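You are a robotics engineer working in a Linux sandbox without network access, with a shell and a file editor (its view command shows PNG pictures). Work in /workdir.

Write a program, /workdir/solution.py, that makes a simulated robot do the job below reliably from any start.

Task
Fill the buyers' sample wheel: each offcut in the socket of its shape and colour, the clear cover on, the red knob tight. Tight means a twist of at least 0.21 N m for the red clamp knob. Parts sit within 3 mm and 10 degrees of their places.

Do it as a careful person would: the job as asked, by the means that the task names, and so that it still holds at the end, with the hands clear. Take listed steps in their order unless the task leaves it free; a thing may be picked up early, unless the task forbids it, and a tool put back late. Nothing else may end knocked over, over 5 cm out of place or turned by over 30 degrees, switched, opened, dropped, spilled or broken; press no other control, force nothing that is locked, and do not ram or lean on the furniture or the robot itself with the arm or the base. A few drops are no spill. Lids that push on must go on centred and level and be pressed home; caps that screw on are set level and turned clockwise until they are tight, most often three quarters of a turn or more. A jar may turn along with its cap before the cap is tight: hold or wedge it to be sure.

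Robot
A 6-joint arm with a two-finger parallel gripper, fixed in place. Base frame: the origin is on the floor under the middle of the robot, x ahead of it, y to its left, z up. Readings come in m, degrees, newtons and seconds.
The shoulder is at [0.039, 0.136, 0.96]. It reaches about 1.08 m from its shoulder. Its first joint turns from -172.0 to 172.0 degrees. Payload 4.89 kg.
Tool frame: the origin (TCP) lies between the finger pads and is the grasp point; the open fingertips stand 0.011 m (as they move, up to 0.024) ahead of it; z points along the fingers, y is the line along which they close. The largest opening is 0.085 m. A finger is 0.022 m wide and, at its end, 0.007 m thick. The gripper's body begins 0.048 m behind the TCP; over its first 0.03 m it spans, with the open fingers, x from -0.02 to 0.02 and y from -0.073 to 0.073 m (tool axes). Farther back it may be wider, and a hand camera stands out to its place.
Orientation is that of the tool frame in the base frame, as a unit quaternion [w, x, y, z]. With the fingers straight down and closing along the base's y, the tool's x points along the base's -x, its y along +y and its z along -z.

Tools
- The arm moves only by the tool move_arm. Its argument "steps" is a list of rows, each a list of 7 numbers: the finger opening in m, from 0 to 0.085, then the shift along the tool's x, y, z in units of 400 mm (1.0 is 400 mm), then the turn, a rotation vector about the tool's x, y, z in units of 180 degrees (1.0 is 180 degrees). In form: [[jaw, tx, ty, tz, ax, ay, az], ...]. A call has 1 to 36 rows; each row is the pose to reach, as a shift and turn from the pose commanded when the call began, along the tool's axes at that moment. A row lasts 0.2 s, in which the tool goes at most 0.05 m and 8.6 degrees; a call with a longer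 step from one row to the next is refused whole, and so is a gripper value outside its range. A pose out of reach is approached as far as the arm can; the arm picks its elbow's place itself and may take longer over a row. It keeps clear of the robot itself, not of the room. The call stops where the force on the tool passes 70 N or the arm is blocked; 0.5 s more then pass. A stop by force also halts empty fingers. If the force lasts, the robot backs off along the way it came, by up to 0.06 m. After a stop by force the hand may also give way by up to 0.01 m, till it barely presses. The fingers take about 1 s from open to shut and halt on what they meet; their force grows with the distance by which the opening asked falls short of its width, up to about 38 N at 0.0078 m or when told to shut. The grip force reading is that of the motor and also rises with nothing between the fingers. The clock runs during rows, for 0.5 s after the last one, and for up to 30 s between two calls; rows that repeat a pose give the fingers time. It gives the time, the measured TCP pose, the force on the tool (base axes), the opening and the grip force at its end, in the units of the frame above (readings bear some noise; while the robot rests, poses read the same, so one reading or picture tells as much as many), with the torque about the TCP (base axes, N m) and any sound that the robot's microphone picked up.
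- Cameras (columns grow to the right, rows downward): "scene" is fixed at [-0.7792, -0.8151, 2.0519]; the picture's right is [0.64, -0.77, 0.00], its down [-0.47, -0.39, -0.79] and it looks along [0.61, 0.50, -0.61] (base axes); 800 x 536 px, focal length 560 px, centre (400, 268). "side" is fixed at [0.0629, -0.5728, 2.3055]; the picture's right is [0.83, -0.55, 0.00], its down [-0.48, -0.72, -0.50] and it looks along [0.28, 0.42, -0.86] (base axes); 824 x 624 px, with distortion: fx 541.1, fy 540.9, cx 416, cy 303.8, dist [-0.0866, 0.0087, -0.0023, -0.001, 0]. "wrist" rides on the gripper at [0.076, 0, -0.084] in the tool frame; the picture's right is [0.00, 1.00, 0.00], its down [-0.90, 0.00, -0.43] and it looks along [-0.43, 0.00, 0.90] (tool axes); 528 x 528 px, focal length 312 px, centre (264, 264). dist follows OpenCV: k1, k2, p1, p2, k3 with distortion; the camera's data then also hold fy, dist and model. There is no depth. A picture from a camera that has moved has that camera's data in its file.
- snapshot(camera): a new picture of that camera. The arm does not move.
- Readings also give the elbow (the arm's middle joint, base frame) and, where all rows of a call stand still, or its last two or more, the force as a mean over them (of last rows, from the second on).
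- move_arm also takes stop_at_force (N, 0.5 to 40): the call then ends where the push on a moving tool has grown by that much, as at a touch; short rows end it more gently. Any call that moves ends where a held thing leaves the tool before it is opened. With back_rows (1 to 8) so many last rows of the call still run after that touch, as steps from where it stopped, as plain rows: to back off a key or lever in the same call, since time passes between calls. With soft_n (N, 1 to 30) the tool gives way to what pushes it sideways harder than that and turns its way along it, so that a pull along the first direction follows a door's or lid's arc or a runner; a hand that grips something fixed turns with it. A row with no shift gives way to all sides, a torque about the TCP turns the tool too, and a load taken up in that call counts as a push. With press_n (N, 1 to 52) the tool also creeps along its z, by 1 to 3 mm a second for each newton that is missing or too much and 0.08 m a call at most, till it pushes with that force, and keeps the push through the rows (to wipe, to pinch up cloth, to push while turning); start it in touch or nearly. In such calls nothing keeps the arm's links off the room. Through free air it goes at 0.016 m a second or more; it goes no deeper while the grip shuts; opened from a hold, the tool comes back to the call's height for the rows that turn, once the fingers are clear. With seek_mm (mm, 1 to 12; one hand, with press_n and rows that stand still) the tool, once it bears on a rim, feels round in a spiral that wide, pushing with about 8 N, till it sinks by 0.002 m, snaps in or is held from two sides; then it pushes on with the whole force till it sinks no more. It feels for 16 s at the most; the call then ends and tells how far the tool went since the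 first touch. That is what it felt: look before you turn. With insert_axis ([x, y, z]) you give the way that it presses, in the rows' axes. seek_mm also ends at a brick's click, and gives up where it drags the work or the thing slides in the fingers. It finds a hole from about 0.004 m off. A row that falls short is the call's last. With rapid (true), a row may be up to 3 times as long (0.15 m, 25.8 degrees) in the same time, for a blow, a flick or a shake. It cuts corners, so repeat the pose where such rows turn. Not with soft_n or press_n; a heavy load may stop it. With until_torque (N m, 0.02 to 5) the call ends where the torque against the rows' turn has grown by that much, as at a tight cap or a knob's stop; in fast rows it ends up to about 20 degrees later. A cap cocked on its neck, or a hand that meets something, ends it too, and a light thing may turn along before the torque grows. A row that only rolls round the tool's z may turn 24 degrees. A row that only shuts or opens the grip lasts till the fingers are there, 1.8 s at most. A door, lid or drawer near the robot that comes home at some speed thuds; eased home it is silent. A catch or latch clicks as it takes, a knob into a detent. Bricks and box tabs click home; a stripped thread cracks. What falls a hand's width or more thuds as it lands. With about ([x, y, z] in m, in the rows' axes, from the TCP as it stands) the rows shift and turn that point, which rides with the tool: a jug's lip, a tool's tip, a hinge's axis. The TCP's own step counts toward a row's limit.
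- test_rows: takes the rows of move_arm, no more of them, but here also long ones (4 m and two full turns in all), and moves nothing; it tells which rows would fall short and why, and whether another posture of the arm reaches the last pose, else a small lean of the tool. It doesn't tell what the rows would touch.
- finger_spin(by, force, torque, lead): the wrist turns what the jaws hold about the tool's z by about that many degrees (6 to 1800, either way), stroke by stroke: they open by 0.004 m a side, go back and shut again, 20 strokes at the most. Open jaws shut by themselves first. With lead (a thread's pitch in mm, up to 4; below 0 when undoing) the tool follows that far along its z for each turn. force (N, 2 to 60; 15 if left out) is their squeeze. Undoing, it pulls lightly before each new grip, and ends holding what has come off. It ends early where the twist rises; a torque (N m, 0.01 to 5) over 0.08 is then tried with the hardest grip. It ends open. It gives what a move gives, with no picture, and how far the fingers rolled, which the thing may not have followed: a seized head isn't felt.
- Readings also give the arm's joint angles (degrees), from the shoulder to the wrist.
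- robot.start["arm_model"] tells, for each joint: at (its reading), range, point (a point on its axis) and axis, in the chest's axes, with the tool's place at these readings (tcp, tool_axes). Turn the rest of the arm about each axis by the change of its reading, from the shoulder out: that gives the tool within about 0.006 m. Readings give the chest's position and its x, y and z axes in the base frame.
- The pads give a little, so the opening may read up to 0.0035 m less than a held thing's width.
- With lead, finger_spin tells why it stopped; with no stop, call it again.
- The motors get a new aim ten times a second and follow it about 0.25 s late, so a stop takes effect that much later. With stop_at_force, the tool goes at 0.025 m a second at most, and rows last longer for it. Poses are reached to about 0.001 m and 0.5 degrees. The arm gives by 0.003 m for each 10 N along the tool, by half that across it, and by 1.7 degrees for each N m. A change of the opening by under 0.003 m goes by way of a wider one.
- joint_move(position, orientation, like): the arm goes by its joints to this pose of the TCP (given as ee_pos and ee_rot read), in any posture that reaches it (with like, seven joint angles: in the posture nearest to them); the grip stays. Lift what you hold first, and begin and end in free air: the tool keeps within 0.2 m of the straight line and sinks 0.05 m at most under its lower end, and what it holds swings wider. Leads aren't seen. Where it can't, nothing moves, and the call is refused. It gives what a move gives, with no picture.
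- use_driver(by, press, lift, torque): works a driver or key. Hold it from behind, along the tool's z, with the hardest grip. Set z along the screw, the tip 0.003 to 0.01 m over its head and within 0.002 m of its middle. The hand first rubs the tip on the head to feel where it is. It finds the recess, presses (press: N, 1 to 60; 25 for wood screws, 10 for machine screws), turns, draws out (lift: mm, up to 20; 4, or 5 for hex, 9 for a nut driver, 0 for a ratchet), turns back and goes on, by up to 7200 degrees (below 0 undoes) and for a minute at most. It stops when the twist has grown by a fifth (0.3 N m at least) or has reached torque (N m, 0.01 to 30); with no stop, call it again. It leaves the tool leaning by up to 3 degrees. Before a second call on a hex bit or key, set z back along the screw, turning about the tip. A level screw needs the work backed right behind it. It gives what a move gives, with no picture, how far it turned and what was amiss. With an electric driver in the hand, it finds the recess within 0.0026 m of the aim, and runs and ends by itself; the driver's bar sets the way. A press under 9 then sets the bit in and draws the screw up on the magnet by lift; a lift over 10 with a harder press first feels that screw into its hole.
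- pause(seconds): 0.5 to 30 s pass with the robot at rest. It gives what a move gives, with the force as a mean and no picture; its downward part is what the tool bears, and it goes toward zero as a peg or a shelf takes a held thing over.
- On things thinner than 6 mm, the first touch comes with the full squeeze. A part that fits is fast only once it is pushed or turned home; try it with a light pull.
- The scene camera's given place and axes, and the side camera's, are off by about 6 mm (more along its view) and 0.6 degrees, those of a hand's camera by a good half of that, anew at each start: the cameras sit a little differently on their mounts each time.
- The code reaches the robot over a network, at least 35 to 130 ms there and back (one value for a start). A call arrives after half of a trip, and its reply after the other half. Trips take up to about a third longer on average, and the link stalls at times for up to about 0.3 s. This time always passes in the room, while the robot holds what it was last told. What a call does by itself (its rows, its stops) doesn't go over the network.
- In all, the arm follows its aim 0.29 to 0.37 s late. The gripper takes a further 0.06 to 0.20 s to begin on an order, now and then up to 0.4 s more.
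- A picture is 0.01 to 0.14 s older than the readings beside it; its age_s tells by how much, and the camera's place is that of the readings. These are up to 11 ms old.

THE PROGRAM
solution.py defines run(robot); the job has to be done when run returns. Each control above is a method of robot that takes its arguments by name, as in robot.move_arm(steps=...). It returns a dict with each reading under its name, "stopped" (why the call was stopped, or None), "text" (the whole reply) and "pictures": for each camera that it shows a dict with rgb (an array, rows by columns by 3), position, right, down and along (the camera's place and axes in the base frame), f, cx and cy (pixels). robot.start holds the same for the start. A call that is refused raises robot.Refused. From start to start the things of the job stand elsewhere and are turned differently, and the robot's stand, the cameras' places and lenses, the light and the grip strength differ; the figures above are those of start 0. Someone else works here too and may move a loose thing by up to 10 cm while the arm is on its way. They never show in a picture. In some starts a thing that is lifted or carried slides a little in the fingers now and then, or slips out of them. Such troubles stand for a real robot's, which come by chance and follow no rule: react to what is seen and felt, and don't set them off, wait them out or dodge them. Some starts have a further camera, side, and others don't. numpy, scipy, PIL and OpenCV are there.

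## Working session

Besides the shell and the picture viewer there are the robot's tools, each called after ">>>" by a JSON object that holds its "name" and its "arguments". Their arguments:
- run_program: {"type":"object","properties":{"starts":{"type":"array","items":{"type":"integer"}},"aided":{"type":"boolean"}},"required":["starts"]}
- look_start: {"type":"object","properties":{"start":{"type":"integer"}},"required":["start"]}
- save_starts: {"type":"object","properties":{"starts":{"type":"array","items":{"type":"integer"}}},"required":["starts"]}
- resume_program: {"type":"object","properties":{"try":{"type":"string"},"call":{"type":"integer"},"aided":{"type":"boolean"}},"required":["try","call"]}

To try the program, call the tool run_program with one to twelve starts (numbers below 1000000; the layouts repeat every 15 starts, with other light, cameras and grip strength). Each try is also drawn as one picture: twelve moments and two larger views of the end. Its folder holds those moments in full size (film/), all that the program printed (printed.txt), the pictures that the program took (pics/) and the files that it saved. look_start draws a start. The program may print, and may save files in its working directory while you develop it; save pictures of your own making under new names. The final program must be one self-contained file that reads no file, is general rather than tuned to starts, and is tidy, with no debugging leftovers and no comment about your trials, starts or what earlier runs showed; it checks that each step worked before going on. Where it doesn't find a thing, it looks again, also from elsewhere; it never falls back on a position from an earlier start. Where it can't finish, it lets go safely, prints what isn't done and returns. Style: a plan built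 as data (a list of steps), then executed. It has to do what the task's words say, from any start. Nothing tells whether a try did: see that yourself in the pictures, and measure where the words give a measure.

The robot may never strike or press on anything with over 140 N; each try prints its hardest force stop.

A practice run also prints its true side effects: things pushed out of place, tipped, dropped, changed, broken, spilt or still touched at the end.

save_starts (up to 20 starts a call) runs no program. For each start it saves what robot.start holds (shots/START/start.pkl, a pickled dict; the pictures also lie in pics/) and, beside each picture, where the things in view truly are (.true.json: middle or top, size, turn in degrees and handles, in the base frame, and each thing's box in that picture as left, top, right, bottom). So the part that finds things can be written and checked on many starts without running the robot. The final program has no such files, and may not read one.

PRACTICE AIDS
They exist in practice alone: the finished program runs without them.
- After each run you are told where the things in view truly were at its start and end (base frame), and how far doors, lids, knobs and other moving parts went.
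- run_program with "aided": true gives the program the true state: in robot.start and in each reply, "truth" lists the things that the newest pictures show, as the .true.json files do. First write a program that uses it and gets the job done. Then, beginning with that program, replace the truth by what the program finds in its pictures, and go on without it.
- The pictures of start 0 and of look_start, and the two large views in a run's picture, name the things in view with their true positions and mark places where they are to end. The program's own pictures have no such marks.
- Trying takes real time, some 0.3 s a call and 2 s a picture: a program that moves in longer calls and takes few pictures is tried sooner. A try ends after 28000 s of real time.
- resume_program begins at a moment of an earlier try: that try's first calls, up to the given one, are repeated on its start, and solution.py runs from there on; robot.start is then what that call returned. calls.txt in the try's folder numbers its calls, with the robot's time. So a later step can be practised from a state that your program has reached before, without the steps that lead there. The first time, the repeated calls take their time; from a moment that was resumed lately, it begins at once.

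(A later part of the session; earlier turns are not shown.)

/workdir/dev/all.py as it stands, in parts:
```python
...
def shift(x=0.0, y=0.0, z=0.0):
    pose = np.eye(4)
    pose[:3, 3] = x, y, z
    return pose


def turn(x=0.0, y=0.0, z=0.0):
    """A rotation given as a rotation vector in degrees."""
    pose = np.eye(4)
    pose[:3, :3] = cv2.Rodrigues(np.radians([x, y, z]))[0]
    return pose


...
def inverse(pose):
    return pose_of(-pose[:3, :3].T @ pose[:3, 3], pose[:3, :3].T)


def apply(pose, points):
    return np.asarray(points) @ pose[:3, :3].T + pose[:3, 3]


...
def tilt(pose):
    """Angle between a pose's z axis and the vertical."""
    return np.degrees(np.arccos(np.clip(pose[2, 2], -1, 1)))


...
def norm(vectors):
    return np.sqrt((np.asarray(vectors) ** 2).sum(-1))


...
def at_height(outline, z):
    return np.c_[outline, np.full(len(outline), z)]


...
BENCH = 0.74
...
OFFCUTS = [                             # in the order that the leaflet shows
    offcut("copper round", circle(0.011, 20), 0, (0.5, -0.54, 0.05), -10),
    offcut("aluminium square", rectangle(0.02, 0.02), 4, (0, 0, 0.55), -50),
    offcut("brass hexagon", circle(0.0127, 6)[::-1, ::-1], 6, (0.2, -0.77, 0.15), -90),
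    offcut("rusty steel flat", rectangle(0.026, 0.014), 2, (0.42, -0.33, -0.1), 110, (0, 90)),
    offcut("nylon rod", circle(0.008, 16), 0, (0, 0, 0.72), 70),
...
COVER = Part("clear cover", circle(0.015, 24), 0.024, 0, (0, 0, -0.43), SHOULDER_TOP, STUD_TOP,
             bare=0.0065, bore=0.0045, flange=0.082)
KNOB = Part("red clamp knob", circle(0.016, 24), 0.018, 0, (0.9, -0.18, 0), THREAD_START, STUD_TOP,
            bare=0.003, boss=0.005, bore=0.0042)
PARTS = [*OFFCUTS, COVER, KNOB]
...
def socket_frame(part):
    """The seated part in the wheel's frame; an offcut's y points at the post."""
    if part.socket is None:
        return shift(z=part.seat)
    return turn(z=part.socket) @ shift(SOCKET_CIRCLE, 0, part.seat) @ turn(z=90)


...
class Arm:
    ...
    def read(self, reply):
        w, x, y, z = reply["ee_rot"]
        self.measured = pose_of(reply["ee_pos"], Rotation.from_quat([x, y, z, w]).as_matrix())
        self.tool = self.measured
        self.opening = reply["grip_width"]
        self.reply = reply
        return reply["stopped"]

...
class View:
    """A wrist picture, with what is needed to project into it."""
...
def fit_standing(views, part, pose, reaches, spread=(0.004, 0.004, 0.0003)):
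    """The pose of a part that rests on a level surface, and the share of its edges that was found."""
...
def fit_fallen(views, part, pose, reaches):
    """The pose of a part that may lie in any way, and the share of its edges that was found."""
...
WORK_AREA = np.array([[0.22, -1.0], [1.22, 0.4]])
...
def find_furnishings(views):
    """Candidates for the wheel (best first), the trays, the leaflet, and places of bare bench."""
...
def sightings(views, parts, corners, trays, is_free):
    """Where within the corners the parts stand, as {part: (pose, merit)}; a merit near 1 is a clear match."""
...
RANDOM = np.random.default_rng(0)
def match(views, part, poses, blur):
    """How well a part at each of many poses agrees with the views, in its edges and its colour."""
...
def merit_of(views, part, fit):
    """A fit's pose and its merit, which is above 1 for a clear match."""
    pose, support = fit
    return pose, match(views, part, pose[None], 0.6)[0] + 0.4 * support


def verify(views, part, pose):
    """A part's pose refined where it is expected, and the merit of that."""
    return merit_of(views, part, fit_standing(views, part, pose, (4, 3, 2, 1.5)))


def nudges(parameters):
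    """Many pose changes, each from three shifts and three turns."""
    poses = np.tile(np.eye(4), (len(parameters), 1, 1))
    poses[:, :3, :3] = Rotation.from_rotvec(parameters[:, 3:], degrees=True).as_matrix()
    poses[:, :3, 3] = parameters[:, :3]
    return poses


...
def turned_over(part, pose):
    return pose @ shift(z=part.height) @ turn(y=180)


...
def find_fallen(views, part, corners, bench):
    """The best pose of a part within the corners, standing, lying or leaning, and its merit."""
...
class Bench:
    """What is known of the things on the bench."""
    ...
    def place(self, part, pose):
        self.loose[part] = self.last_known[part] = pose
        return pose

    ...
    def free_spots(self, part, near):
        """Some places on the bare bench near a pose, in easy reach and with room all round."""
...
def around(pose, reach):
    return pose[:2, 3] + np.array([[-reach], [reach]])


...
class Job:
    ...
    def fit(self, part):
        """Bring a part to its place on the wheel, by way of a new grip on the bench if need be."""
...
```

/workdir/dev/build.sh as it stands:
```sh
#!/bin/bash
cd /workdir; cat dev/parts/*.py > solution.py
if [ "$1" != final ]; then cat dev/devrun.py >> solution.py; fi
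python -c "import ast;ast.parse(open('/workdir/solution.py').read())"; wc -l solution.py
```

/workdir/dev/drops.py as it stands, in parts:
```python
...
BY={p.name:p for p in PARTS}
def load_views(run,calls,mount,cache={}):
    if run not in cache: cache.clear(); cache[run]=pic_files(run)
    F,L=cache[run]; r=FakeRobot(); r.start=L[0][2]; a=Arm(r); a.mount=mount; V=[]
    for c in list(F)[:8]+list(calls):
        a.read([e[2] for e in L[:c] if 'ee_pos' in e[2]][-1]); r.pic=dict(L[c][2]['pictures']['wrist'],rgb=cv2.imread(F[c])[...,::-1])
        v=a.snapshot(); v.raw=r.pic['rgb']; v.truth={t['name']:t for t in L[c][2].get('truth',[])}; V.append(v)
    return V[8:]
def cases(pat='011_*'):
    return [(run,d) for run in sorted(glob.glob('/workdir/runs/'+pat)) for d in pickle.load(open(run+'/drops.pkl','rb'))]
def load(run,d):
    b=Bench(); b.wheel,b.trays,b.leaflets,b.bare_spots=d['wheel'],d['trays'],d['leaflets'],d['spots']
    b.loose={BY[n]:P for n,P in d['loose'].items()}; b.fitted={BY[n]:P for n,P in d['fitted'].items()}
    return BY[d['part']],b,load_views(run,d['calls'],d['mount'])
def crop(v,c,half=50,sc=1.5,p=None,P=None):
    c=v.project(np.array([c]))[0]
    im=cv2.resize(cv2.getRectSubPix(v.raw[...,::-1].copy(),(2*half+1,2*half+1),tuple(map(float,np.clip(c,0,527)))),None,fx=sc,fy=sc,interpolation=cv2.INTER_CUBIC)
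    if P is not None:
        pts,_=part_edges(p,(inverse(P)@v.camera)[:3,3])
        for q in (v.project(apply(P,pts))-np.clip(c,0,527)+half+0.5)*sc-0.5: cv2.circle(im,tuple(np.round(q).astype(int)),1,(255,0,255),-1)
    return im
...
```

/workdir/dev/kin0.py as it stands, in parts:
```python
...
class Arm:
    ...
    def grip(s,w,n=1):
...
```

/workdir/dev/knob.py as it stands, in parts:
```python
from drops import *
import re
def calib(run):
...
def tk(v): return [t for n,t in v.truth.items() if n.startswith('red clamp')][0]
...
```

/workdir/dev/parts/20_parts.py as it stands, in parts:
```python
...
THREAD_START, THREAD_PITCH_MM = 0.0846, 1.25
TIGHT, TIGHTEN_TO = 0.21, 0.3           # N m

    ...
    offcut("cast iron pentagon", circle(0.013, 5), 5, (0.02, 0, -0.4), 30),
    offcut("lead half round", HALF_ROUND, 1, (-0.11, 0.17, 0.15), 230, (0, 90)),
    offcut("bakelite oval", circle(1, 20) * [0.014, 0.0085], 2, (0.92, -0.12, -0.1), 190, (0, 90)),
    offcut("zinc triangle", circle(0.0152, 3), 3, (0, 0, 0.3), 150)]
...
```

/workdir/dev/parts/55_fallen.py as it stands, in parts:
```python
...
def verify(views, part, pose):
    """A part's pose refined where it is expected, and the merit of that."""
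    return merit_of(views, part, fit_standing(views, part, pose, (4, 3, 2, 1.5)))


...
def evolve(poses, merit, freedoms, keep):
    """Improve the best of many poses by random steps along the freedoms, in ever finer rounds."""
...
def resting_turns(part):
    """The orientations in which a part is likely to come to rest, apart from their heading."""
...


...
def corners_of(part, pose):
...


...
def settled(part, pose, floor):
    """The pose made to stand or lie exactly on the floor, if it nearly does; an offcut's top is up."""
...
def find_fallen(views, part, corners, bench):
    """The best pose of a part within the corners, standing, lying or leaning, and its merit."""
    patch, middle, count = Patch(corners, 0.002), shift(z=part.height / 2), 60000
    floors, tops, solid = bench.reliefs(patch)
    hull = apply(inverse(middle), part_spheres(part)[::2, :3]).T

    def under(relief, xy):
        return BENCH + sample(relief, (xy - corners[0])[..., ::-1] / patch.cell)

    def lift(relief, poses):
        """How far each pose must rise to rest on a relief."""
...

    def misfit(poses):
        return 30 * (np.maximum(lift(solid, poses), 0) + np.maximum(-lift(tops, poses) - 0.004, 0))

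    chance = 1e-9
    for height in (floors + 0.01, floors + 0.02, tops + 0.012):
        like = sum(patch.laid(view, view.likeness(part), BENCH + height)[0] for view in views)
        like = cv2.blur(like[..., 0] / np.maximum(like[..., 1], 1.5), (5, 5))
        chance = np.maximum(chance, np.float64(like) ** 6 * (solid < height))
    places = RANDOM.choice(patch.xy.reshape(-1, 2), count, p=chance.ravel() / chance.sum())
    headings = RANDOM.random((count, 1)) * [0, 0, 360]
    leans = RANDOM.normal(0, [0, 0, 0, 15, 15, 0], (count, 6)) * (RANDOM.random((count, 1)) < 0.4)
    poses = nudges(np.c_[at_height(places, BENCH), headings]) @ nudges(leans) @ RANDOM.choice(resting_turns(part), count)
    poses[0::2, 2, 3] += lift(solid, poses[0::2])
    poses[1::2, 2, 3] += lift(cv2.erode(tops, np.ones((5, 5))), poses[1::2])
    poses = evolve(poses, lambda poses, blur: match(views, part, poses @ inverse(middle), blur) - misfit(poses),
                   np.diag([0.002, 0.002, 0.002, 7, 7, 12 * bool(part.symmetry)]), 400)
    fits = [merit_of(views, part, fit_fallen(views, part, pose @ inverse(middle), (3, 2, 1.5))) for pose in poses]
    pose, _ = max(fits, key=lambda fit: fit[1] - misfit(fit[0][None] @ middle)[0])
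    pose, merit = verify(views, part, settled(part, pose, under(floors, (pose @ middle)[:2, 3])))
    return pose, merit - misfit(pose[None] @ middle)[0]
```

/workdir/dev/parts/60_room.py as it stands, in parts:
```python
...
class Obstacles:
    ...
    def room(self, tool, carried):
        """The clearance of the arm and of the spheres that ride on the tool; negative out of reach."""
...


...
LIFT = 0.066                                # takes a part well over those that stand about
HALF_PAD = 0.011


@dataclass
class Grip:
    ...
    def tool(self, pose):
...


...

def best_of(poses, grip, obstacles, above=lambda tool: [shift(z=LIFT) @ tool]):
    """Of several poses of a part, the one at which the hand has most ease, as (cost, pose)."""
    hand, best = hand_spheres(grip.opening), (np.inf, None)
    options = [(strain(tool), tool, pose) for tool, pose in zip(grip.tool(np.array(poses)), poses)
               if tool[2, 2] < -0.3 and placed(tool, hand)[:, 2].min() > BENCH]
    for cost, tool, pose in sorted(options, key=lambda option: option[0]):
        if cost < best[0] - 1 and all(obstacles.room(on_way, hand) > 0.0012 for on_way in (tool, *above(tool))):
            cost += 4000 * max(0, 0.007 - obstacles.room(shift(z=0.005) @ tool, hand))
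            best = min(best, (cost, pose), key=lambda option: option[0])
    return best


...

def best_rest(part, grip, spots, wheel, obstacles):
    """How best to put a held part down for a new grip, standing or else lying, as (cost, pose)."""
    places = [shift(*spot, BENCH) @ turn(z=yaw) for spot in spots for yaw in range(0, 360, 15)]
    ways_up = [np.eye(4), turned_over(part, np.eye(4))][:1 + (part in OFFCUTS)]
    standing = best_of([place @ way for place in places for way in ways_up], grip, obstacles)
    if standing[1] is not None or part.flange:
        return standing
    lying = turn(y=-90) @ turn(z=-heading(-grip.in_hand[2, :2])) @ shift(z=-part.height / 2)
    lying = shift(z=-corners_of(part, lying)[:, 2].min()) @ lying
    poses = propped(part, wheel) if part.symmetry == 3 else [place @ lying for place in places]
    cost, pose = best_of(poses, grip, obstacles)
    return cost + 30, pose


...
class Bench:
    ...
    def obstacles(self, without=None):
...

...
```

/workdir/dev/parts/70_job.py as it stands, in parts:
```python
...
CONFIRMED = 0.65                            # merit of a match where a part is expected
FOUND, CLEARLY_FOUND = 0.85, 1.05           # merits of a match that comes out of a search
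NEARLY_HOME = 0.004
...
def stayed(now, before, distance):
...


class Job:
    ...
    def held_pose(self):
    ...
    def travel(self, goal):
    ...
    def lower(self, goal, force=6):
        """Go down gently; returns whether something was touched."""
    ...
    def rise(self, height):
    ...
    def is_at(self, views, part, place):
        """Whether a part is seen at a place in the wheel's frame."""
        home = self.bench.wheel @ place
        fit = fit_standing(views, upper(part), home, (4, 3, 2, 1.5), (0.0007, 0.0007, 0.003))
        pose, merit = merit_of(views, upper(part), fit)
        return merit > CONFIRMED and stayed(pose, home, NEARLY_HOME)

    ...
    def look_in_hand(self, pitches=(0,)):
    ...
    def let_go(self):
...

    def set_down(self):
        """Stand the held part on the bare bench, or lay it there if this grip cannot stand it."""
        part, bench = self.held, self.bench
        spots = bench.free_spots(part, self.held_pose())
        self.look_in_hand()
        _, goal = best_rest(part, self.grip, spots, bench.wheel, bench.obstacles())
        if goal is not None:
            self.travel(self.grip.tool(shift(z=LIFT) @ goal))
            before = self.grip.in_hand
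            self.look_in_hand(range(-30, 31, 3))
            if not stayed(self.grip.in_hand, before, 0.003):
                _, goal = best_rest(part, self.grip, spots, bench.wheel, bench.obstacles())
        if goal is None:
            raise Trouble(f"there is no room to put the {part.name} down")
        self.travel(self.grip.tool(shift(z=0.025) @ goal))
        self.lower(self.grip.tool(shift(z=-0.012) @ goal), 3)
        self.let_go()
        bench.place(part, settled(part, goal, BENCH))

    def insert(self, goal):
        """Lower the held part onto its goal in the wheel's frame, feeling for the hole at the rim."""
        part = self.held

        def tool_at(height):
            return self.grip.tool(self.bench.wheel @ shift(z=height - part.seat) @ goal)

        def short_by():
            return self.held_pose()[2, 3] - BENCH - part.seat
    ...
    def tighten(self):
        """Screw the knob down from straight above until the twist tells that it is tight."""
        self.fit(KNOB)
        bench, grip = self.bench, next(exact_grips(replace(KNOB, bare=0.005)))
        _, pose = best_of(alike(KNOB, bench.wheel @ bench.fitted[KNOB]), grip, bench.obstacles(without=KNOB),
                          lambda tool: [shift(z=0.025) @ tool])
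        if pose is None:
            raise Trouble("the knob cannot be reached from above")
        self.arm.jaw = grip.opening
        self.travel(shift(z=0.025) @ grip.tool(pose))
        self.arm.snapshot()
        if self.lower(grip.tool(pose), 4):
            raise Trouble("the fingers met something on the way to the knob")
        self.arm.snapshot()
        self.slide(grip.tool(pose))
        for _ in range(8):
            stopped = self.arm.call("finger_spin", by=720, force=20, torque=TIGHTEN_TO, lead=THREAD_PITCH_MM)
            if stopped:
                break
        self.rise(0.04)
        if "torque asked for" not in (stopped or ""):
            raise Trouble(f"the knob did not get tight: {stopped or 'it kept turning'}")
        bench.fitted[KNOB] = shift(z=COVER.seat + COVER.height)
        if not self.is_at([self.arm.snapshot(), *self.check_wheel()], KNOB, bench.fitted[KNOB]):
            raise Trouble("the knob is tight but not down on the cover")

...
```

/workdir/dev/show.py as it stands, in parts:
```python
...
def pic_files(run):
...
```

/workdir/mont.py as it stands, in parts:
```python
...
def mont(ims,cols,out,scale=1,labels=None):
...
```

View /workdir/v/a.png

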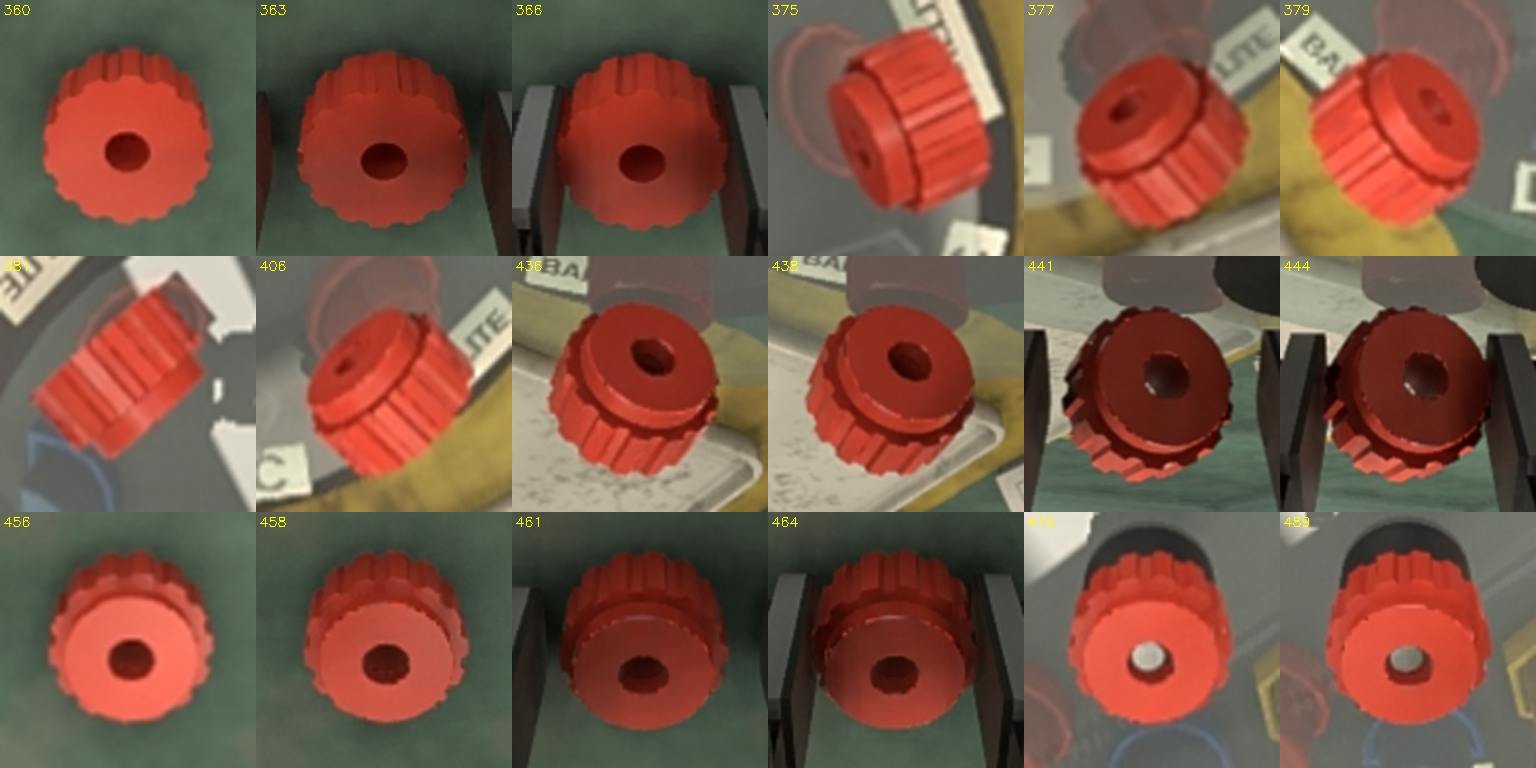

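```bash
cd /workdir/dev; cat > t30.py <<'E'
from knob import *
import multiprocessing as mp
cv2.setNumThreads(1)
def collect(run):
    m,w=calib(run); F,L=pic_files(run); out=[]
    # snapshots followed by a verify of the knob
    lines=open(run+'/trace.txt').read().split('\n'); calls=[]; cur=None
    for l in lines:
        if l.startswith('  #'): cur=int(l.split()[0][1:]) if 'snapshot' in l else None
        if l.startswith('verify red') and cur and cur not in calls: calls.append(cur)
    V=load_views(run,calls,m)
    for c,v in zip(calls,V):
        ts=[t for n,t in v.truth.items() if n.startswith('red clamp')]
        if not ts or 5<ts[0]['tilt']<175: continue
        t=ts[0]; P=shift(*t['centre'])@shift(z=-0.009)
        v.fields={}; v.arm=type('A',(),{})(); v.arm=None
        out.append((run[-11:],c,dict(v.__dict__),m,P,t['tilt']))
    return out
if __name__=='__main__':
    R=mp.Pool(2).map(collect,sorted(glob.glob('/workdir/runs/01[34]_*')))
    pickle.dump([x for r in R for x in r],open('knobviews.pkl','wb'))
E
cat > t31.py <<'E'
from knob import *
class A: pass
def mk(d,m):
    v=View.__new__(View); v.__dict__.update(d); v.arm=A(); v.arm.mount=m; v.fields={}; return v
if __name__=='__main__':
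    row={}
    for run,c,d,m,P,tl in pickle.load(open('knobviews.pkl','rb')):
        v=mk(d,m); a=verify([v],KNOB,P)[1]; b=verify([v],KNOB,turned_over(KNOB,P))[1]
        row.setdefault(run,[]).append('%s%d:%.2f/%.2f'%('INV' if tl>90 else '',c,a,b))
    for r in row: print(r,' '.join(row[r]))
E
export OMP_NUM_THREADS=1 OPENBLAS_NUM_THREADS=1; python t30.py && python t31.py
```

```text
013_start48 250:1.28/0.87 252:1.16/0.68 255:0.96/0.39
013_start49 317:1.32/0.89 319:1.20/0.71 322:0.99/0.45
013_start50 256:1.15/0.80 258:1.19/0.74 261:1.11/0.68
013_start51 261:1.28/0.84 263:1.16/0.70 266:0.84/0.40
013_start52 250:1.25/0.76 252:1.25/0.74 255:1.08/0.55
013_start53 252:1.27/0.98 254:1.31/0.89 257:1.11/0.75
013_start54 253:1.22/0.85 255:1.14/0.66 258:0.93/0.49
013_start59 271:1.17/0.76 273:1.18/0.73 276:0.88/0.53
014_start55 518:1.26/0.83 520:1.15/0.71 523:0.94/0.39 541:1.33/0.90 543:1.24/0.82 545:1.27/0.81 548:1.14/0.51 561:1.22/0.74 563:1.22/0.70 566:1.10/0.49
014_start56 358:1.32/0.91 360:1.26/0.70 363:0.98/0.52 INV454:1.20/1.23 INV456:1.22/1.20 INV458:1.12/1.16 INV461:0.92/0.94
014_start57 419:1.23/0.78 421:1.24/0.70 424:1.11/0.68 INV443:1.08/1.21 INV445:0.68/1.21 INV447:0.56/1.12 INV450:0.41/0.89 481:1.27/0.78 483:1.26/0.71 486:1.13/0.59
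014_start58 317:1.39/1.09 359:1.27/0.88 361:1.18/0.72 364:0.93/0.57
014_start60 404:1.30/0.88 406:1.17/0.72 409:1.03/0.60 427:1.25/0.87 429:1.23/0.87 431:1.17/0.74 434:0.99/0.54
```

```bash
cd /workdir/dev; cat > t32.py <<'E'
# knob drop cases: (views, bench, truth)
from knob import *
import multiprocessing as mp
cv2.setNumThreads(1)
def strip(v): d=dict(v.__dict__); d['arm']=None; d['fields']={}; return d
def from_run(a):
    run,calls=a; run='/workdir/runs/'+run; m,w=calib(run); V=load_views(run,calls,m)
    b=Bench(); b.wheel=w; b.fitted={p:socket_frame(p) for p in [*OFFCUTS,COVER]}
    F,L=pic_files(run); S=load_views(run,list(F)[:8],m); _,b.trays,b.leaflets,b.bare_spots=find_furnishings(S)
    t=[tk(v) for v in V if any(n.startswith('red clamp') for n in v.truth)][0]
    return run[-11:],[strip(v) for v in V],m,dict(wheel=w,trays=b.trays,leaflets=b.leaflets,spots=b.bare_spots,fitted={p.name:P for p,P in b.fitted.items()},loose={}),t
if __name__=='__main__':
    todo=[]
    for run in sorted(glob.glob('/workdir/runs/014_*')):
        snaps=[]
        for l in open(run+'/trace.txt'):
            if l.startswith('  #') and 'snapshot' in l: snaps.append(int(l.split()[0][1:]))
            if l.startswith('find_fallen red') and snaps[-1]-snaps[-4]==6 and snaps[-4]-snaps[-5]>2-1 and len(todo)<20: todo.append((run[-11:],snaps[-4:]))
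    print(todo)
    R=mp.Pool(2).map(from_run,todo)
    for run,d in cases():
        if d['part']==KNOB.name:
            p,b,V=load(run,d); R.append((run[-11:],[strip(v) for v in V],d['mount'],d,d['truth']))
    pickle.dump(R,open('knobdrops.pkl','wb')); print([(r[0],r[4]['centre'],r[4]['tilt']) for r in R])
E
cat > t33.py <<'E'
from t31 import *
import multiprocessing as mp
cv2.setNumThreads(1)
R=pickle.load(open('knobdrops.pkl','rb'))
def one(k):
    run,ds,m,d,t=R[k]; V=[mk(x,m) for x in ds]
    b=Bench(); b.wheel,b.trays,b.leaflets,b.bare_spots=d['wheel'],d['trays'],d['leaflets'],d['spots']
    b.loose={BY[n]:P for n,P in d['loose'].items()}; b.fitted={BY[n]:P for n,P in d['fitted'].items()}
    c=np.array(t['centre']); P,mer=find_fallen(V,KNOB,around(shift(*c+[0.03,-0.02,0]),0.2),b)
    # best at the true tilt
    Q=[shift(*c)@turn(z=y)@turn(x=t['tilt'])@shift(z=-0.009) for y in range(0,360,5)]
    q=Q[np.argmax(match(V,KNOB,np.array(Q),1.2))]; q,mq=merit_of(V,KNOB,fit_fallen(V,KNOB,q,(3,2,1.5)))
    return '%s m %.2f tilt %.0f/%.0f e %.1f  | true-start m %.2f tilt %.0f z %.3f'%(run,mer,tilt(P),t['tilt'],1e3*norm(apply(P,[0,0,.009])-c),mq,tilt(q),c[2])
if __name__=='__main__':
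    for r in mp.Pool(2).map(one,range(len(R))): print(r)
E
export OMP_NUM_THREADS=1 OPENBLAS_NUM_THREADS=1; python t32.py && python t33.py
```

```text
[('014_start55', [535, 537, 539, 541]), ('014_start56', [375, 377, 379, 381]), ('014_start56', [396, 398, 400, 402]), ('014_start56', [404, 406, 408, 410]), ('014_start56', [420, 422, 424, 426]), ('014_start56', [428, 430, 432, 434]), ('014_start57', [437, 439, 441, 443]), ('014_start60', [421, 423, 425, 427])]
[('014_start55', [0.781, -0.27, 0.806], 0), ('014_start56', [0.833, -0.43, 0.812], 91), ('014_start56', [0.833, -0.43, 0.812], 91), ('014_start56', [0.833, -0.43, 0.812], 91), ('014_start56', [0.833, -0.43, 0.812], 91), ('014_start56', [0.833, -0.43, 0.812], 91), ('014_start57', [0.776, -0.396, 0.806], 180), ('014_start60', [0.754, -0.225, 0.749], 0), ('011_start38', [0.723, -0.595, 0.757], 19), ('011_start39', [0.676, -0.529, 0.749], 0), ('011_start40', [0.51, -0.258, 0.749], 0), ('011_start41', [0.735, -0.423, 0.761], 0), ('011_start42', [0.822, -0.607, 0.749], 0), ('011_start43', [0.561, -0.463, 0.749], 0), ('011_start44', [0.727, -0.706, 0.756], 149), ('011_start45', [0.679, -0.497, 0.749], 0)]
014_start55 m 1.25 tilt 3/0 e 1.7  | true-start m 1.23 tilt 1 z 0.806
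014_start56 m 0.88 tilt 42/91 e 5.5  | true-start m 1.13 tilt 90 z 0.812
014_start56 m 0.74 tilt 71/91 e 126.6  | true-start m 0.51 tilt 91 z 0.812
014_start56 m 0.80 tilt 9/91 e 6.7  | true-start m 1.00 tilt 91 z 0.812
014_start56 m 0.86 tilt 29/91 e 5.3  | true-start m 0.85 tilt 89 z 0.812
014_start56 m 0.77 tilt 9/91 e 6.3  | true-start m 1.07 tilt 91 z 0.812
014_start57 m 1.21 tilt 178/180 e 1.6  | true-start m 1.20 tilt 178 z 0.806
014_start60 m 1.18 tilt 0/0 e 2.1  | true-start m 1.16 tilt 3 z 0.749
011_start38 m 1.22 tilt 6/19 e 0.8  | true-start m 1.26 tilt 20 z 0.757
011_start39 m 1.28 tilt 0/0 e 0.4  | true-start m 1.29 tilt 3 z 0.749
011_start40 m 1.28 tilt 0/0 e 3.7  | true-start m 1.19 tilt 2 z 0.749
011_start41 m 1.19 tilt 0/0 e 0.8  | true-start m 1.20 tilt 1 z 0.761
011_start42 m 1.31 tilt 0/0 e 0.5  | true-start m 1.33 tilt 1 z 0.749
011_start43 m 1.26 tilt 0/0 e 0.3  | true-start m 1.26 tilt 0 z 0.749
011_start44 m 1.13 tilt 151/149 e 1.4  | true-start m 1.12 tilt 150 z 0.756
011_start45 m 1.25 tilt 0/0 e 0.3  | true-start m 1.25 tilt 1 z 0.749
```

```bash
cd /workdir/dev; cat > t34.py <<'E'
from t33 import *
import t33
for k in (1,3,5):
    run,ds,m,d,t=R[k]; V=[mk(x,m) for x in ds]; c=np.array(t['centre'])
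    b=Bench(); b.wheel,b.trays,b.leaflets,b.bare_spots=d['wheel'],d['trays'],d['leaflets'],d['spots']; b.fitted={BY[n]:P for n,P in d['fitted'].items()}
    Q=[shift(*c)@turn(z=y)@turn(x=t['tilt'])@shift(z=-0.009) for y in range(0,360,5)]
    q=Q[np.argmax(match(V,KNOB,np.array(Q),1.2))]; q,mq=merit_of(V,KNOB,fit_fallen(V,KNOB,q,(3,2,1.5)))
    P,mer=find_fallen(V,KNOB,around(shift(*c+[0.03,-0.02,0]),0.2),b)
    print([np.round(match(V,KNOB,np.array([q,P]),bl),2) for bl in (2.0,1.2,0.6)], apply(q,[0,0,.009])*1e3, tilt(P))
    # basin: match at blur 2 with random offsets
    for s in (0.001,0.002,0.003):
        N=nudges(RANDOM.normal(0,[s,s,s,s*3000,s*3000,0],(300,6))); mid=shift(z=.009)
        print('  ',s,[np.round(match(V,KNOB,X@mid@N@inverse(mid),2.0).mean(),2) for X in (q,P)])
E
export OMP_NUM_THREADS=1 OPENBLAS_NUM_THREADS=1; python t34.py
```

```text
[array([0.68, 0.68]), array([0.74, 0.69]), array([0.77, 0.65])] [ 832.88 -431.07  812.75] 43.113599551708745
   0.001 [np.float64(0.59), np.float64(0.66)]
   0.002 [np.float64(0.47), np.float64(0.59)]
   0.003 [np.float64(0.36), np.float64(0.47)]
[array([0.62, 0.71]), array([0.65, 0.69]), array([0.69, 0.62])] [ 832.91 -430.47  812.2 ] 10.229589328261131
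   0.001 [np.float64(0.56), np.float64(0.68)]
   0.002 [np.float64(0.46), np.float64(0.61)]
   0.003 [np.float64(0.37), np.float64(0.53)]
[array([0.65, 0.74]), array([0.7 , 0.68]), array([0.74, 0.62])] [ 832.72 -430.56  812.47] 12.828401876046746
   0.001 [np.float64(0.57), np.float64(0.67)]
   0.002 [np.float64(0.47), np.float64(0.59)]
   0.003 [np.float64(0.37), np.float64(0.48)]
```

```bash
cd /workdir/dev; cp -r parts parts_v2; python - <<'E'
import re
p='parts/55_fallen.py'; s=open(p).read()
old=s[s.index("    places = RANDOM.choice(patch.xy.reshape(-1, 2), count"):s.index("    pose, _ = max(fits, key=lambda fit: fit[1] - misfit(fit[0][None] @ middle)[0])")]
new='''    fits = []
    for resting in resting_turns(part):
        places = RANDOM.choice(patch.xy.reshape(-1, 2), count, p=chance.ravel() / chance.sum())
        headings = RANDOM.random((count, 1)) * [0, 0, 360]
        leans = RANDOM.normal(0, [0, 0, 0, 15, 15, 0], (count, 6)) * (RANDOM.random((count, 1)) < 0.4)
        poses = nudges(np.c_[at_height(places, BENCH), headings]) @ nudges(leans) @ resting
        poses[0::2, 2, 3] += lift(solid, poses[0::2])
        poses[1::2, 2, 3] += lift(cv2.erode(tops, np.ones((5, 5))), poses[1::2])
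        poses = evolve(poses, lambda poses, blur: match(views, part, poses @ inverse(middle), blur) - misfit(poses),
                       np.diag([0.002, 0.002, 0.002, 7, 7, 12 * bool(part.symmetry)]), 130)
        fits += [merit_of(views, part, fit_fallen(views, part, pose @ inverse(middle), (3, 2, 1.5))) for pose in poses]
'''
s=s.replace(old,new).replace("shift(z=part.height / 2), 60000","shift(z=part.height / 2), 15000")
open(p,'w').write(s)
E
export OMP_NUM_THREADS=1 OPENBLAS_NUM_THREADS=1; time python t33.py
```

```text
014_start55 m 1.24 tilt 1/0 e 1.5  | true-start m 1.23 tilt 1 z 0.806
014_start56 m 1.13 tilt 90/91 e 1.3  | true-start m 1.13 tilt 90 z 0.812
014_start56 m 0.73 tilt 47/91 e 157.1  | true-start m 0.51 tilt 91 z 0.812
014_start56 m 1.00 tilt 91/91 e 0.5  | true-start m 1.00 tilt 91 z 0.812
014_start56 m 0.86 tilt 35/91 e 6.1  | true-start m 0.85 tilt 89 z 0.812
014_start56 m 1.06 tilt 91/91 e 0.8  | true-start m 1.07 tilt 91 z 0.812
014_start57 m 1.21 tilt 179/180 e 1.7  | true-start m 1.20 tilt 178 z 0.806
014_start60 m 1.16 tilt 0/0 e 2.4  | true-start m 1.16 tilt 3 z 0.749
011_start38 m 1.26 tilt 21/19 e 1.2  | true-start m 1.26 tilt 20 z 0.757
011_start39 m 1.30 tilt 0/0 e 0.4  | true-start m 1.29 tilt 3 z 0.749
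011_start40 m 1.27 tilt 0/0 e 3.7  | true-start m 1.19 tilt 2 z 0.749
011_start41 m 1.20 tilt 0/0 e 0.7  | true-start m 1.20 tilt 1 z 0.761
011_start42 m 1.32 tilt 0/0 e 0.5  | true-start m 1.33 tilt 1 z 0.749
011_start43 m 1.26 tilt 0/0 e 0.3  | true-start m 1.26 tilt 0 z 0.749
011_start44 m 1.12 tilt 151/149 e 1.5  | true-start m 1.12 tilt 150 z 0.756
011_start45 m 1.25 tilt 0/0 e 0.5  | true-start m 1.25 tilt 1 z 0.749
real	0m51.743s
user	1m32.936s
sys	0m3.449s
```

```bash
cd /workdir/dev; cat > t35.py <<'E'
from knob import *
import multiprocessing as mp
cv2.setNumThreads(1)
def one(run):
    m,w=calib(run); F,L=pic_files(run); S=load_views(run,list(F)[:8],m); b=Bench(); b.wheel=w
    _,b.trays,b.leaflets,b.bare_spots=find_furnishings(S)
    for p,(P,mer) in sightings(S,PARTS,WORK_AREA,b.trays,b.is_free).items(): b.place(p,P)
    a=b.free_spots(OFFCUTS[0],w)
    for p in OFFCUTS: b.loose.pop(p); b.fitted[p]=socket_frame(p)
    c=b.free_spots(COVER,w)
    return run[-11:],len(b.bare_spots),len(a),len(c),np.round(c,2).tolist()
if __name__=='__main__':
    for r in mp.Pool(2).map(one,sorted(glob.glob('/workdir/runs/01[34]_*'))): print(*r)
E
export OMP_NUM_THREADS=1 OPENBLAS_NUM_THREADS=1; time python t35.py; grep -h "^is_at \(red\|clear\)" ../runs/01[34]*/trace.txt | awk '{print $2,$4,$6}' | sort | awk '{k=$1" "$2; a[k]=a[k]" "$3} END{for(k in a)print k,a[k]}'
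```

```text
013_start48 1297 3 3 [[0.46, -0.32], [0.44, -0.38], [0.4, -0.34]]
013_start49 1166 3 3 [[0.54, -0.26], [0.54, -0.2], [0.52, -0.24]]
013_start50 1181 3 3 [[0.44, -0.38], [0.48, -0.48], [0.5, -0.54]]
013_start51 1180 3 3 [[0.48, -0.3], [0.44, -0.32], [0.42, -0.42]]
013_start52 1262 3 3 [[0.52, -0.22], [0.48, -0.28], [0.44, -0.38]]
013_start53 1071 3 3 [[0.6, -0.44], [0.58, -0.36], [0.56, -0.36]]
013_start54 1082 3 3 [[0.54, -0.4], [0.52, -0.4], [0.52, -0.5]]
013_start59 1171 3 3 [[0.48, -0.54], [0.44, -0.56], [0.44, -0.6]]
014_start55 1169 3 3 [[0.48, -0.3], [0.46, -0.32], [0.44, -0.38]]
014_start56 1116 3 3 [[0.58, -0.3], [0.54, -0.38], [0.52, -0.38]]
014_start57 1094 3 3 [[0.54, -0.44], [0.52, -0.44], [0.5, -0.46]]
014_start58 1162 3 3 [[0.4, -0.54], [0.44, -0.62], [0.4, -0.66]]
014_start60 1131 3 3 [[0.6, -0.34], [0.58, -0.28], [0.56, -0.4]]
014_start61 1170 3 3 [[0.66, -0.2], [0.64, -0.18], [0.62, -0.36]]
red True  0.77 1.20 1.20 1.21 1.22 1.22 1.22 1.22 1.23 1.24 1.24 1.24 1.24 1.25 1.25 1.26 1.26 1.26 1.26 1.28 1.28 1.29 1.30 1.30 1.31
clear True  1.19 1.23 1.24 1.24 1.25 1.25 1.26 1.26 1.27 1.28 1.28 1.32 1.34
red False  0.12 0.18 0.21 0.22 0.60
real	2m13.820s
user	3m35.028s
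sys	0m4.253s
```

```bash
cd /workdir/dev; python - <<'E'
def sub(p,old,new):
    s=open(p).read(); assert s.count(old)==1,(p,old,s.count(old)); open(p,'w').write(s.replace(old,new))
sub('parts/20_parts.py',"230, (0, 90)),","230),")
sub('parts/20_parts.py',"190, (0, 90)),","190),")
sub('parts/20_parts.py',"TIGHT, TIGHTEN_TO = 0.21, 0.3           # N m","TIGHTEN_TO = 0.3                        # N m; the job asks for 0.21")
sub('parts/55_fallen.py','''    """A part's pose refined where it is expected, and the merit of that."""
    return merit_of(views, part, fit_standing(views, part, pose, (4, 3, 2, 1.5)))
''','''    """A part's pose refined where it is expected, and its merit; an upright knob must clearly be so."""
    guesses = [pose, turned_over(part, pose)] if part.boss and tilt(pose) < 15 else [pose]
    fits = [merit_of(views, part, fit_standing(views, part, guess, (4, 3, 2, 1.5))) for guess in guesses]
    return fits[-1] if fits[-1][1] > fits[0][1] - 0.15 else fits[0]
''')
sub('parts/60_room.py','''def best_of(poses, grip, obstacles, above=lambda tool: [shift(z=LIFT) @ tool]):''','''def best_of(poses, grip, obstacles, above=lambda tool: [shift(z=LIFT) @ tool], margin=MARGIN):''')
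sub('parts/60_room.py',"obstacles.room(on_way, hand) > 0.0012 for","obstacles.room(on_way, hand) > margin for")
sub('parts/60_room.py',"HALF_PAD = 0.011\n","HALF_PAD = 0.011\nMARGIN, GRAZING = 0.0012, -0.002            # least room for the fingers in a plan, and in feeling for the bench\n")
sub('parts/60_room.py',"def best_rest(part, grip, spots, wheel, obstacles):","def best_rest(part, grip, spots, wheel, obstacles, margin=MARGIN):")
sub('parts/60_room.py',"for way in ways_up], grip, obstacles)","for way in ways_up], grip, obstacles, margin=margin)")
sub('parts/60_room.py',"cost, pose = best_of(poses, grip, obstacles)\n","cost, pose = best_of(poses, grip, obstacles, margin=margin)\n")
s=open('parts/70_job.py').read()
old=s[s.index("    def set_down(self):"):s.index("    def insert(self, goal):")]
new='''    def set_down(self):
        """Stand the held part on the bare bench, else lay it there, else lower it straight down."""
        part, bench = self.held, self.bench
        spots, goal, planned_for = bench.free_spots(part, self.held_pose()), None, None
        for pitches, height in (((0,), LIFT), (range(-30, 31, 3), 0.025)):
            self.look_in_hand(pitches)
            if goal is None or not stayed(self.grip.in_hand, planned_for, 0.003):
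                planned_for = self.grip.in_hand
                _, goal = best_rest(part, self.grip, spots, bench.wheel, bench.obstacles(), GRAZING)
            if goal is None:
                break
            self.travel(self.grip.tool(shift(z=height) @ goal))
        self.lower(shift(z=BENCH - 0.012 - corners_of(part, self.held_pose())[:, 2].min()) @ self.arm.tool, 3)
        self.let_go()
        bench.place(part, settled(part, bench.last_known[part] if goal is None else goal, BENCH))

'''
sub('parts/70_job.py',old,new)
sub('parts/70_job.py',"return merit > CONFIRMED and stayed(pose, home, NEARLY_HOME)","return merit > (CONFIRMED if part in OFFCUTS else FOUND) and stayed(pose, home, NEARLY_HOME)")
sub('parts/70_job.py','''        self.rise(0.04)
        if "torque''','''        if self.arm.opening < grip.width / 2:
            bench.last_known[KNOB] = bench.wheel @ bench.fitted.pop(KNOB)
        self.rise(0.04)
        if "torque''')
E
export OMP_NUM_THREADS=1 OPENBLAS_NUM_THREADS=1; time python t20.py | cut -c1-110
```

```text
0 iron m 0.97 false 0.00 e 2.3 tilt 90/90 t 4 4.5 lay w40 o51 c20 lean 39 cam -0.6 room 3.0
1 zinc m 1.08 false 0.00 e 1.8 tilt 0/0 t 4 0.1 exact w23 o34 c0 lean 0 cam -0.0 room 1.6
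2 steel m 1.22 false 0.00 e 1.0 tilt 90/90 t 4 2.5 stand w14 o25 c18 lean 39 cam 0.6 room 4.6
3 brass m 1.22 false 0.00 e 1.3 tilt 90/90 t 4 9.9 lay w40 o51 c14 lean 36 cam 0.6 room 3.5
4 knob m 1.25 false 0.00 e 0.9 tilt 18/19 t 5 4.8 stand w32 o43 c19 lean 1 cam -0.0 room 1.5
5 lead m 1.32 false 0.00 e 0.8 tilt 90/90 t 4 7.1 lay w40 o51 c19 lean 51 cam 0.8 room 3.2
6 coppe m 1.11 false 0.00 e 0.7 tilt 90/90 t 5 7.2 lay w40 o51 c20 lean 8 cam -0.1 room 2.8
7 zinc m 1.22 false 0.00 e 6.8 tilt 67/65 t 4 1.5 stand w25 o36 c9 lean 34 cam 0.6 room 3.0
8 iron m 1.27 false 0.00 e 0.9 tilt 90/90 t 4 4.3 stand w24 o35 c14 lean 38 cam -0.6 room 2.8
9 steel m 1.31 false 0.00 e 1.4 tilt 90/90 t 4 2.2 stand w26 o37 c21 lean 44 cam 0.7 room 2.9
10 brass m 1.17 false 0.00 e 1.8 tilt 90/90 t 4 14.2 lay w40 o51 c13 lean 26 cam 0.4 room 3.6
11 knob m 1.28 false 0.00 e 0.4 tilt 0/0 t 5 0.0 exact w32 o43 c0 lean 0 cam 0.0 room 3.6
12 brass m 1.18 false 0.00 e 1.7 tilt 90/90 t 4 3.7 stand w24 o35 c14 lean 43 cam -0.7 room 2.8
13 iron m 1.06 false 0.00 e 2.1 tilt 90/90 t 4 8.4 stand w24 o35 c24 lean 45 cam -0.7 room 4.9
14 steel m 1.34 false 0.00 e 0.7 tilt 0/0 t 4 0.0 exact w14 o25 c0 lean 0 cam 0.0 room 16.7
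15 coppe m 1.19 false 0.00 e 2.5 tilt 90/90 t 6 3.9 stand w22 o33 c13 lean 43 cam 0.7 room 3.0
16 nylon m 1.16 false 0.00 e 1.5 tilt 90/90 t 5 2.6 stand w16 o27 c23 lean 47 cam 0.7 room 2.8
17 lead m 1.42 false 0.00 e 0.9 tilt 90/90 t 4 5.7 stand w27 o38 c19 lean 52 cam 0.8 room 2.6
18 alumi m 1.30 false 0.00 e 0.6 tilt 0/0 t 4 0.1 exact w20 o31 c0 lean 0 cam -0.0 room 5.0
19 knob m 1.29 false 0.00 e 3.9 tilt 0/0 t 6 0.0 exact w32 o43 c0 lean 0 cam 0.0 room 3.6
20 brass m 1.10 false 0.00 e 0.8 tilt 89/90 t 5 5.9 stand w24 o46 c32 lean 58 cam 0.8 room 5.1
21 alumi m 1.18 false 0.00 e 1.2 tilt 90/90 t 4 9.4 lay w40 o51 c14 lean 33 cam 0.5 room 3.6
22 bakel m 1.16 false 0.00 e 0.6 tilt 90/90 t 5 5.1 lay w40 o51 c27 lean 35 cam -0.6 room 4.6
23 zinc m 1.23 false 0.00 e 6.1 tilt 77/77 t 4 4.7 stand w24 o37 c19 lean 47 cam 0.7 room 1.4
24 steel m 1.25 false 0.00 e 0.7 tilt 90/90 t 4 13.8 stand w14 o25 c34 lean 42 cam -0.7 room 1.4
25 knob m 1.19 false 0.00 e 0.8 tilt 0/0 t 6 0.0 exact w32 o43 c0 lean 0 cam 0.0 room 3.6
26 iron m 1.13 false 0.00 e 1.1 tilt 0/180 t 4 0.1 exact w24 o35 c15 lean 10 cam -0.2 room 4.8
27 bakel m 1.23 false 0.00 e 1.1 tilt 71/113 t 5 3.9 stand w27 o38 c24 lean 30 cam 0.5 room 1.6
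28 steel m 1.15 false 0.00 e 0.7 tilt 0/0 t 4 0.0 exact w14 o25 c0 lean 0 cam 0.0 room 16.7
29 knob m 1.31 false 0.00 e 0.5 tilt 0/0 t 5 0.1 exact w32 o43 c36 lean 36 cam 0.6 room 2.3
30 steel m 1.25 false 0.00 e 0.7 tilt 90/90 t 4 2.0 stand w26 o37 c21 lean 52 cam 0.8 room 2.9
31 brass m 1.21 false 0.00 e 0.6 tilt 90/90 t 4 5.6 stand w24 o35 c13 lean 38 cam -0.6 room 2.8
32 bakel m 1.32 false 0.00 e 0.4 tilt 0/0 t 6 0.0 exact w17 o28 c0 lean 0 cam -0.0 room 9.5
33 knob m 1.26 false 0.00 e 0.4 tilt 0/0 t 5 0.0 exact w32 o43 c0 lean 0 cam 0.0 room 3.6
34 iron m 1.29 false 0.00 e 0.7 tilt 90/90 t 4 14.4 lay w40 o51 c12 lean 9 cam 0.2 room 3.2
35 brass m 1.08 false 0.00 e 0.4 tilt 90/90 t 4 5.7 lay w40 o51 c16 lean 4 cam -0.1 room 1.9
36 steel m 1.31 false 0.00 e 0.6 tilt 0/0 t 4 0.1 exact w14 o25 c0 lean 0 cam -0.0 room 16.8
37 knob m 1.13 false 0.00 e 1.4 tilt 151/149 t 5 3.0 lay w33 o46 c31 lean 41 cam -0.7 room 3.0
38 zinc m 0.98 false 0.00 e 7.5 tilt 0/180 t 3 0.0 exact w23 o34 c0 lean 0 cam 0.0 room 5.9
39 brass m 1.16 false 0.00 e 1.9 tilt 90/90 t 4 7.0 stand w24 o35 c13 lean 33 cam -0.6 room 2.9
40 steel m 1.30 false 0.00 e 0.6 tilt 90/90 t 4 2.1 stand w26 o37 c21 lean 24 cam -0.4 room 3.2
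41 nylon m 1.16 false 0.00 e 0.9 tilt 90/90 t 4 4.4 lay w40 o51 c19 lean 41 cam -0.7 room 3.7
42 lead m 1.31 false 0.00 e 1.3 tilt 89/90 t 4 8.1 stand w26 o39 c28 lean 28 cam -0.5 room 2.0
43 knob m 1.25 false 0.00 e 0.4 tilt 0/0 t 5 0.0 exact w32 o43 c0 lean 0 cam 0.0 room 3.6
real	3m29.006s
user	6m29.816s
sys	0m1.169s
```

```bash
cd /workdir/dev; cat > t36.py <<'E'
from knob import *
ims=[];lab=[]
for run in ['012_start46','012_start47','013_start49','014_start57','014_start55']:
    run='/workdir/runs/'+run; m,w=calib(run); F,L=pic_files(run); best={}
    for c in F:
        cam=np.array(L[c][2]['pictures']['wrist']['position'])
        for t in L[c][2].get('truth',[]):
            if 60<t.get('tilt',0)<120 and 'knob' not in t['name'] and L[c-1][2].get('grip_width',0)>0.03:
                d=norm(cam-t['centre'])
                k=(t['name'],round(t['centre'][0],2) if t['centre'][2]<0.77 else 0)
                if 0.135<d<0.2 and k[1] and d<best.get(k,(9,))[0]: best[k]=(d,c,t)
    V=load_views(run,[b[1] for b in best.values()],m)
    for v,(d,c,t) in zip(V,best.values()):
        if len(ims)<15 and sum(t['name'][:4] in l for l in lab)<3:
            ims.append(cv2.resize(crop(v,np.array(t['centre']),int(0.03*v.focal/d),1),(300,300),interpolation=cv2.INTER_CUBIC)); lab.append('%s %d'%(t['name'][:4],c))
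mont(ims,5,'/workdir/v/a.png',1,lab)
E
export OMP_NUM_THREADS=1 OPENBLAS_NUM_THREADS=1; python t36.py
```

```text
(no output)
```

View /workdir/v/a.png

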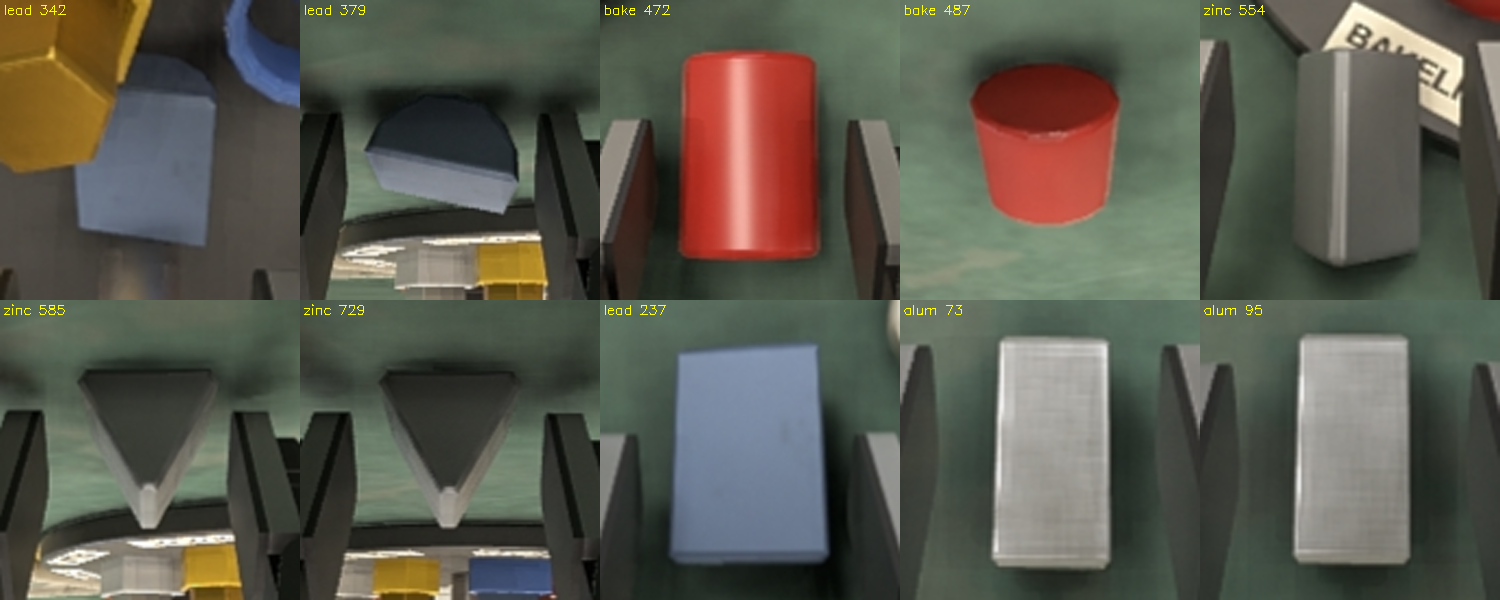

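```bash
cd /workdir; dev/build.sh
```

```text
1680 solution.py
```

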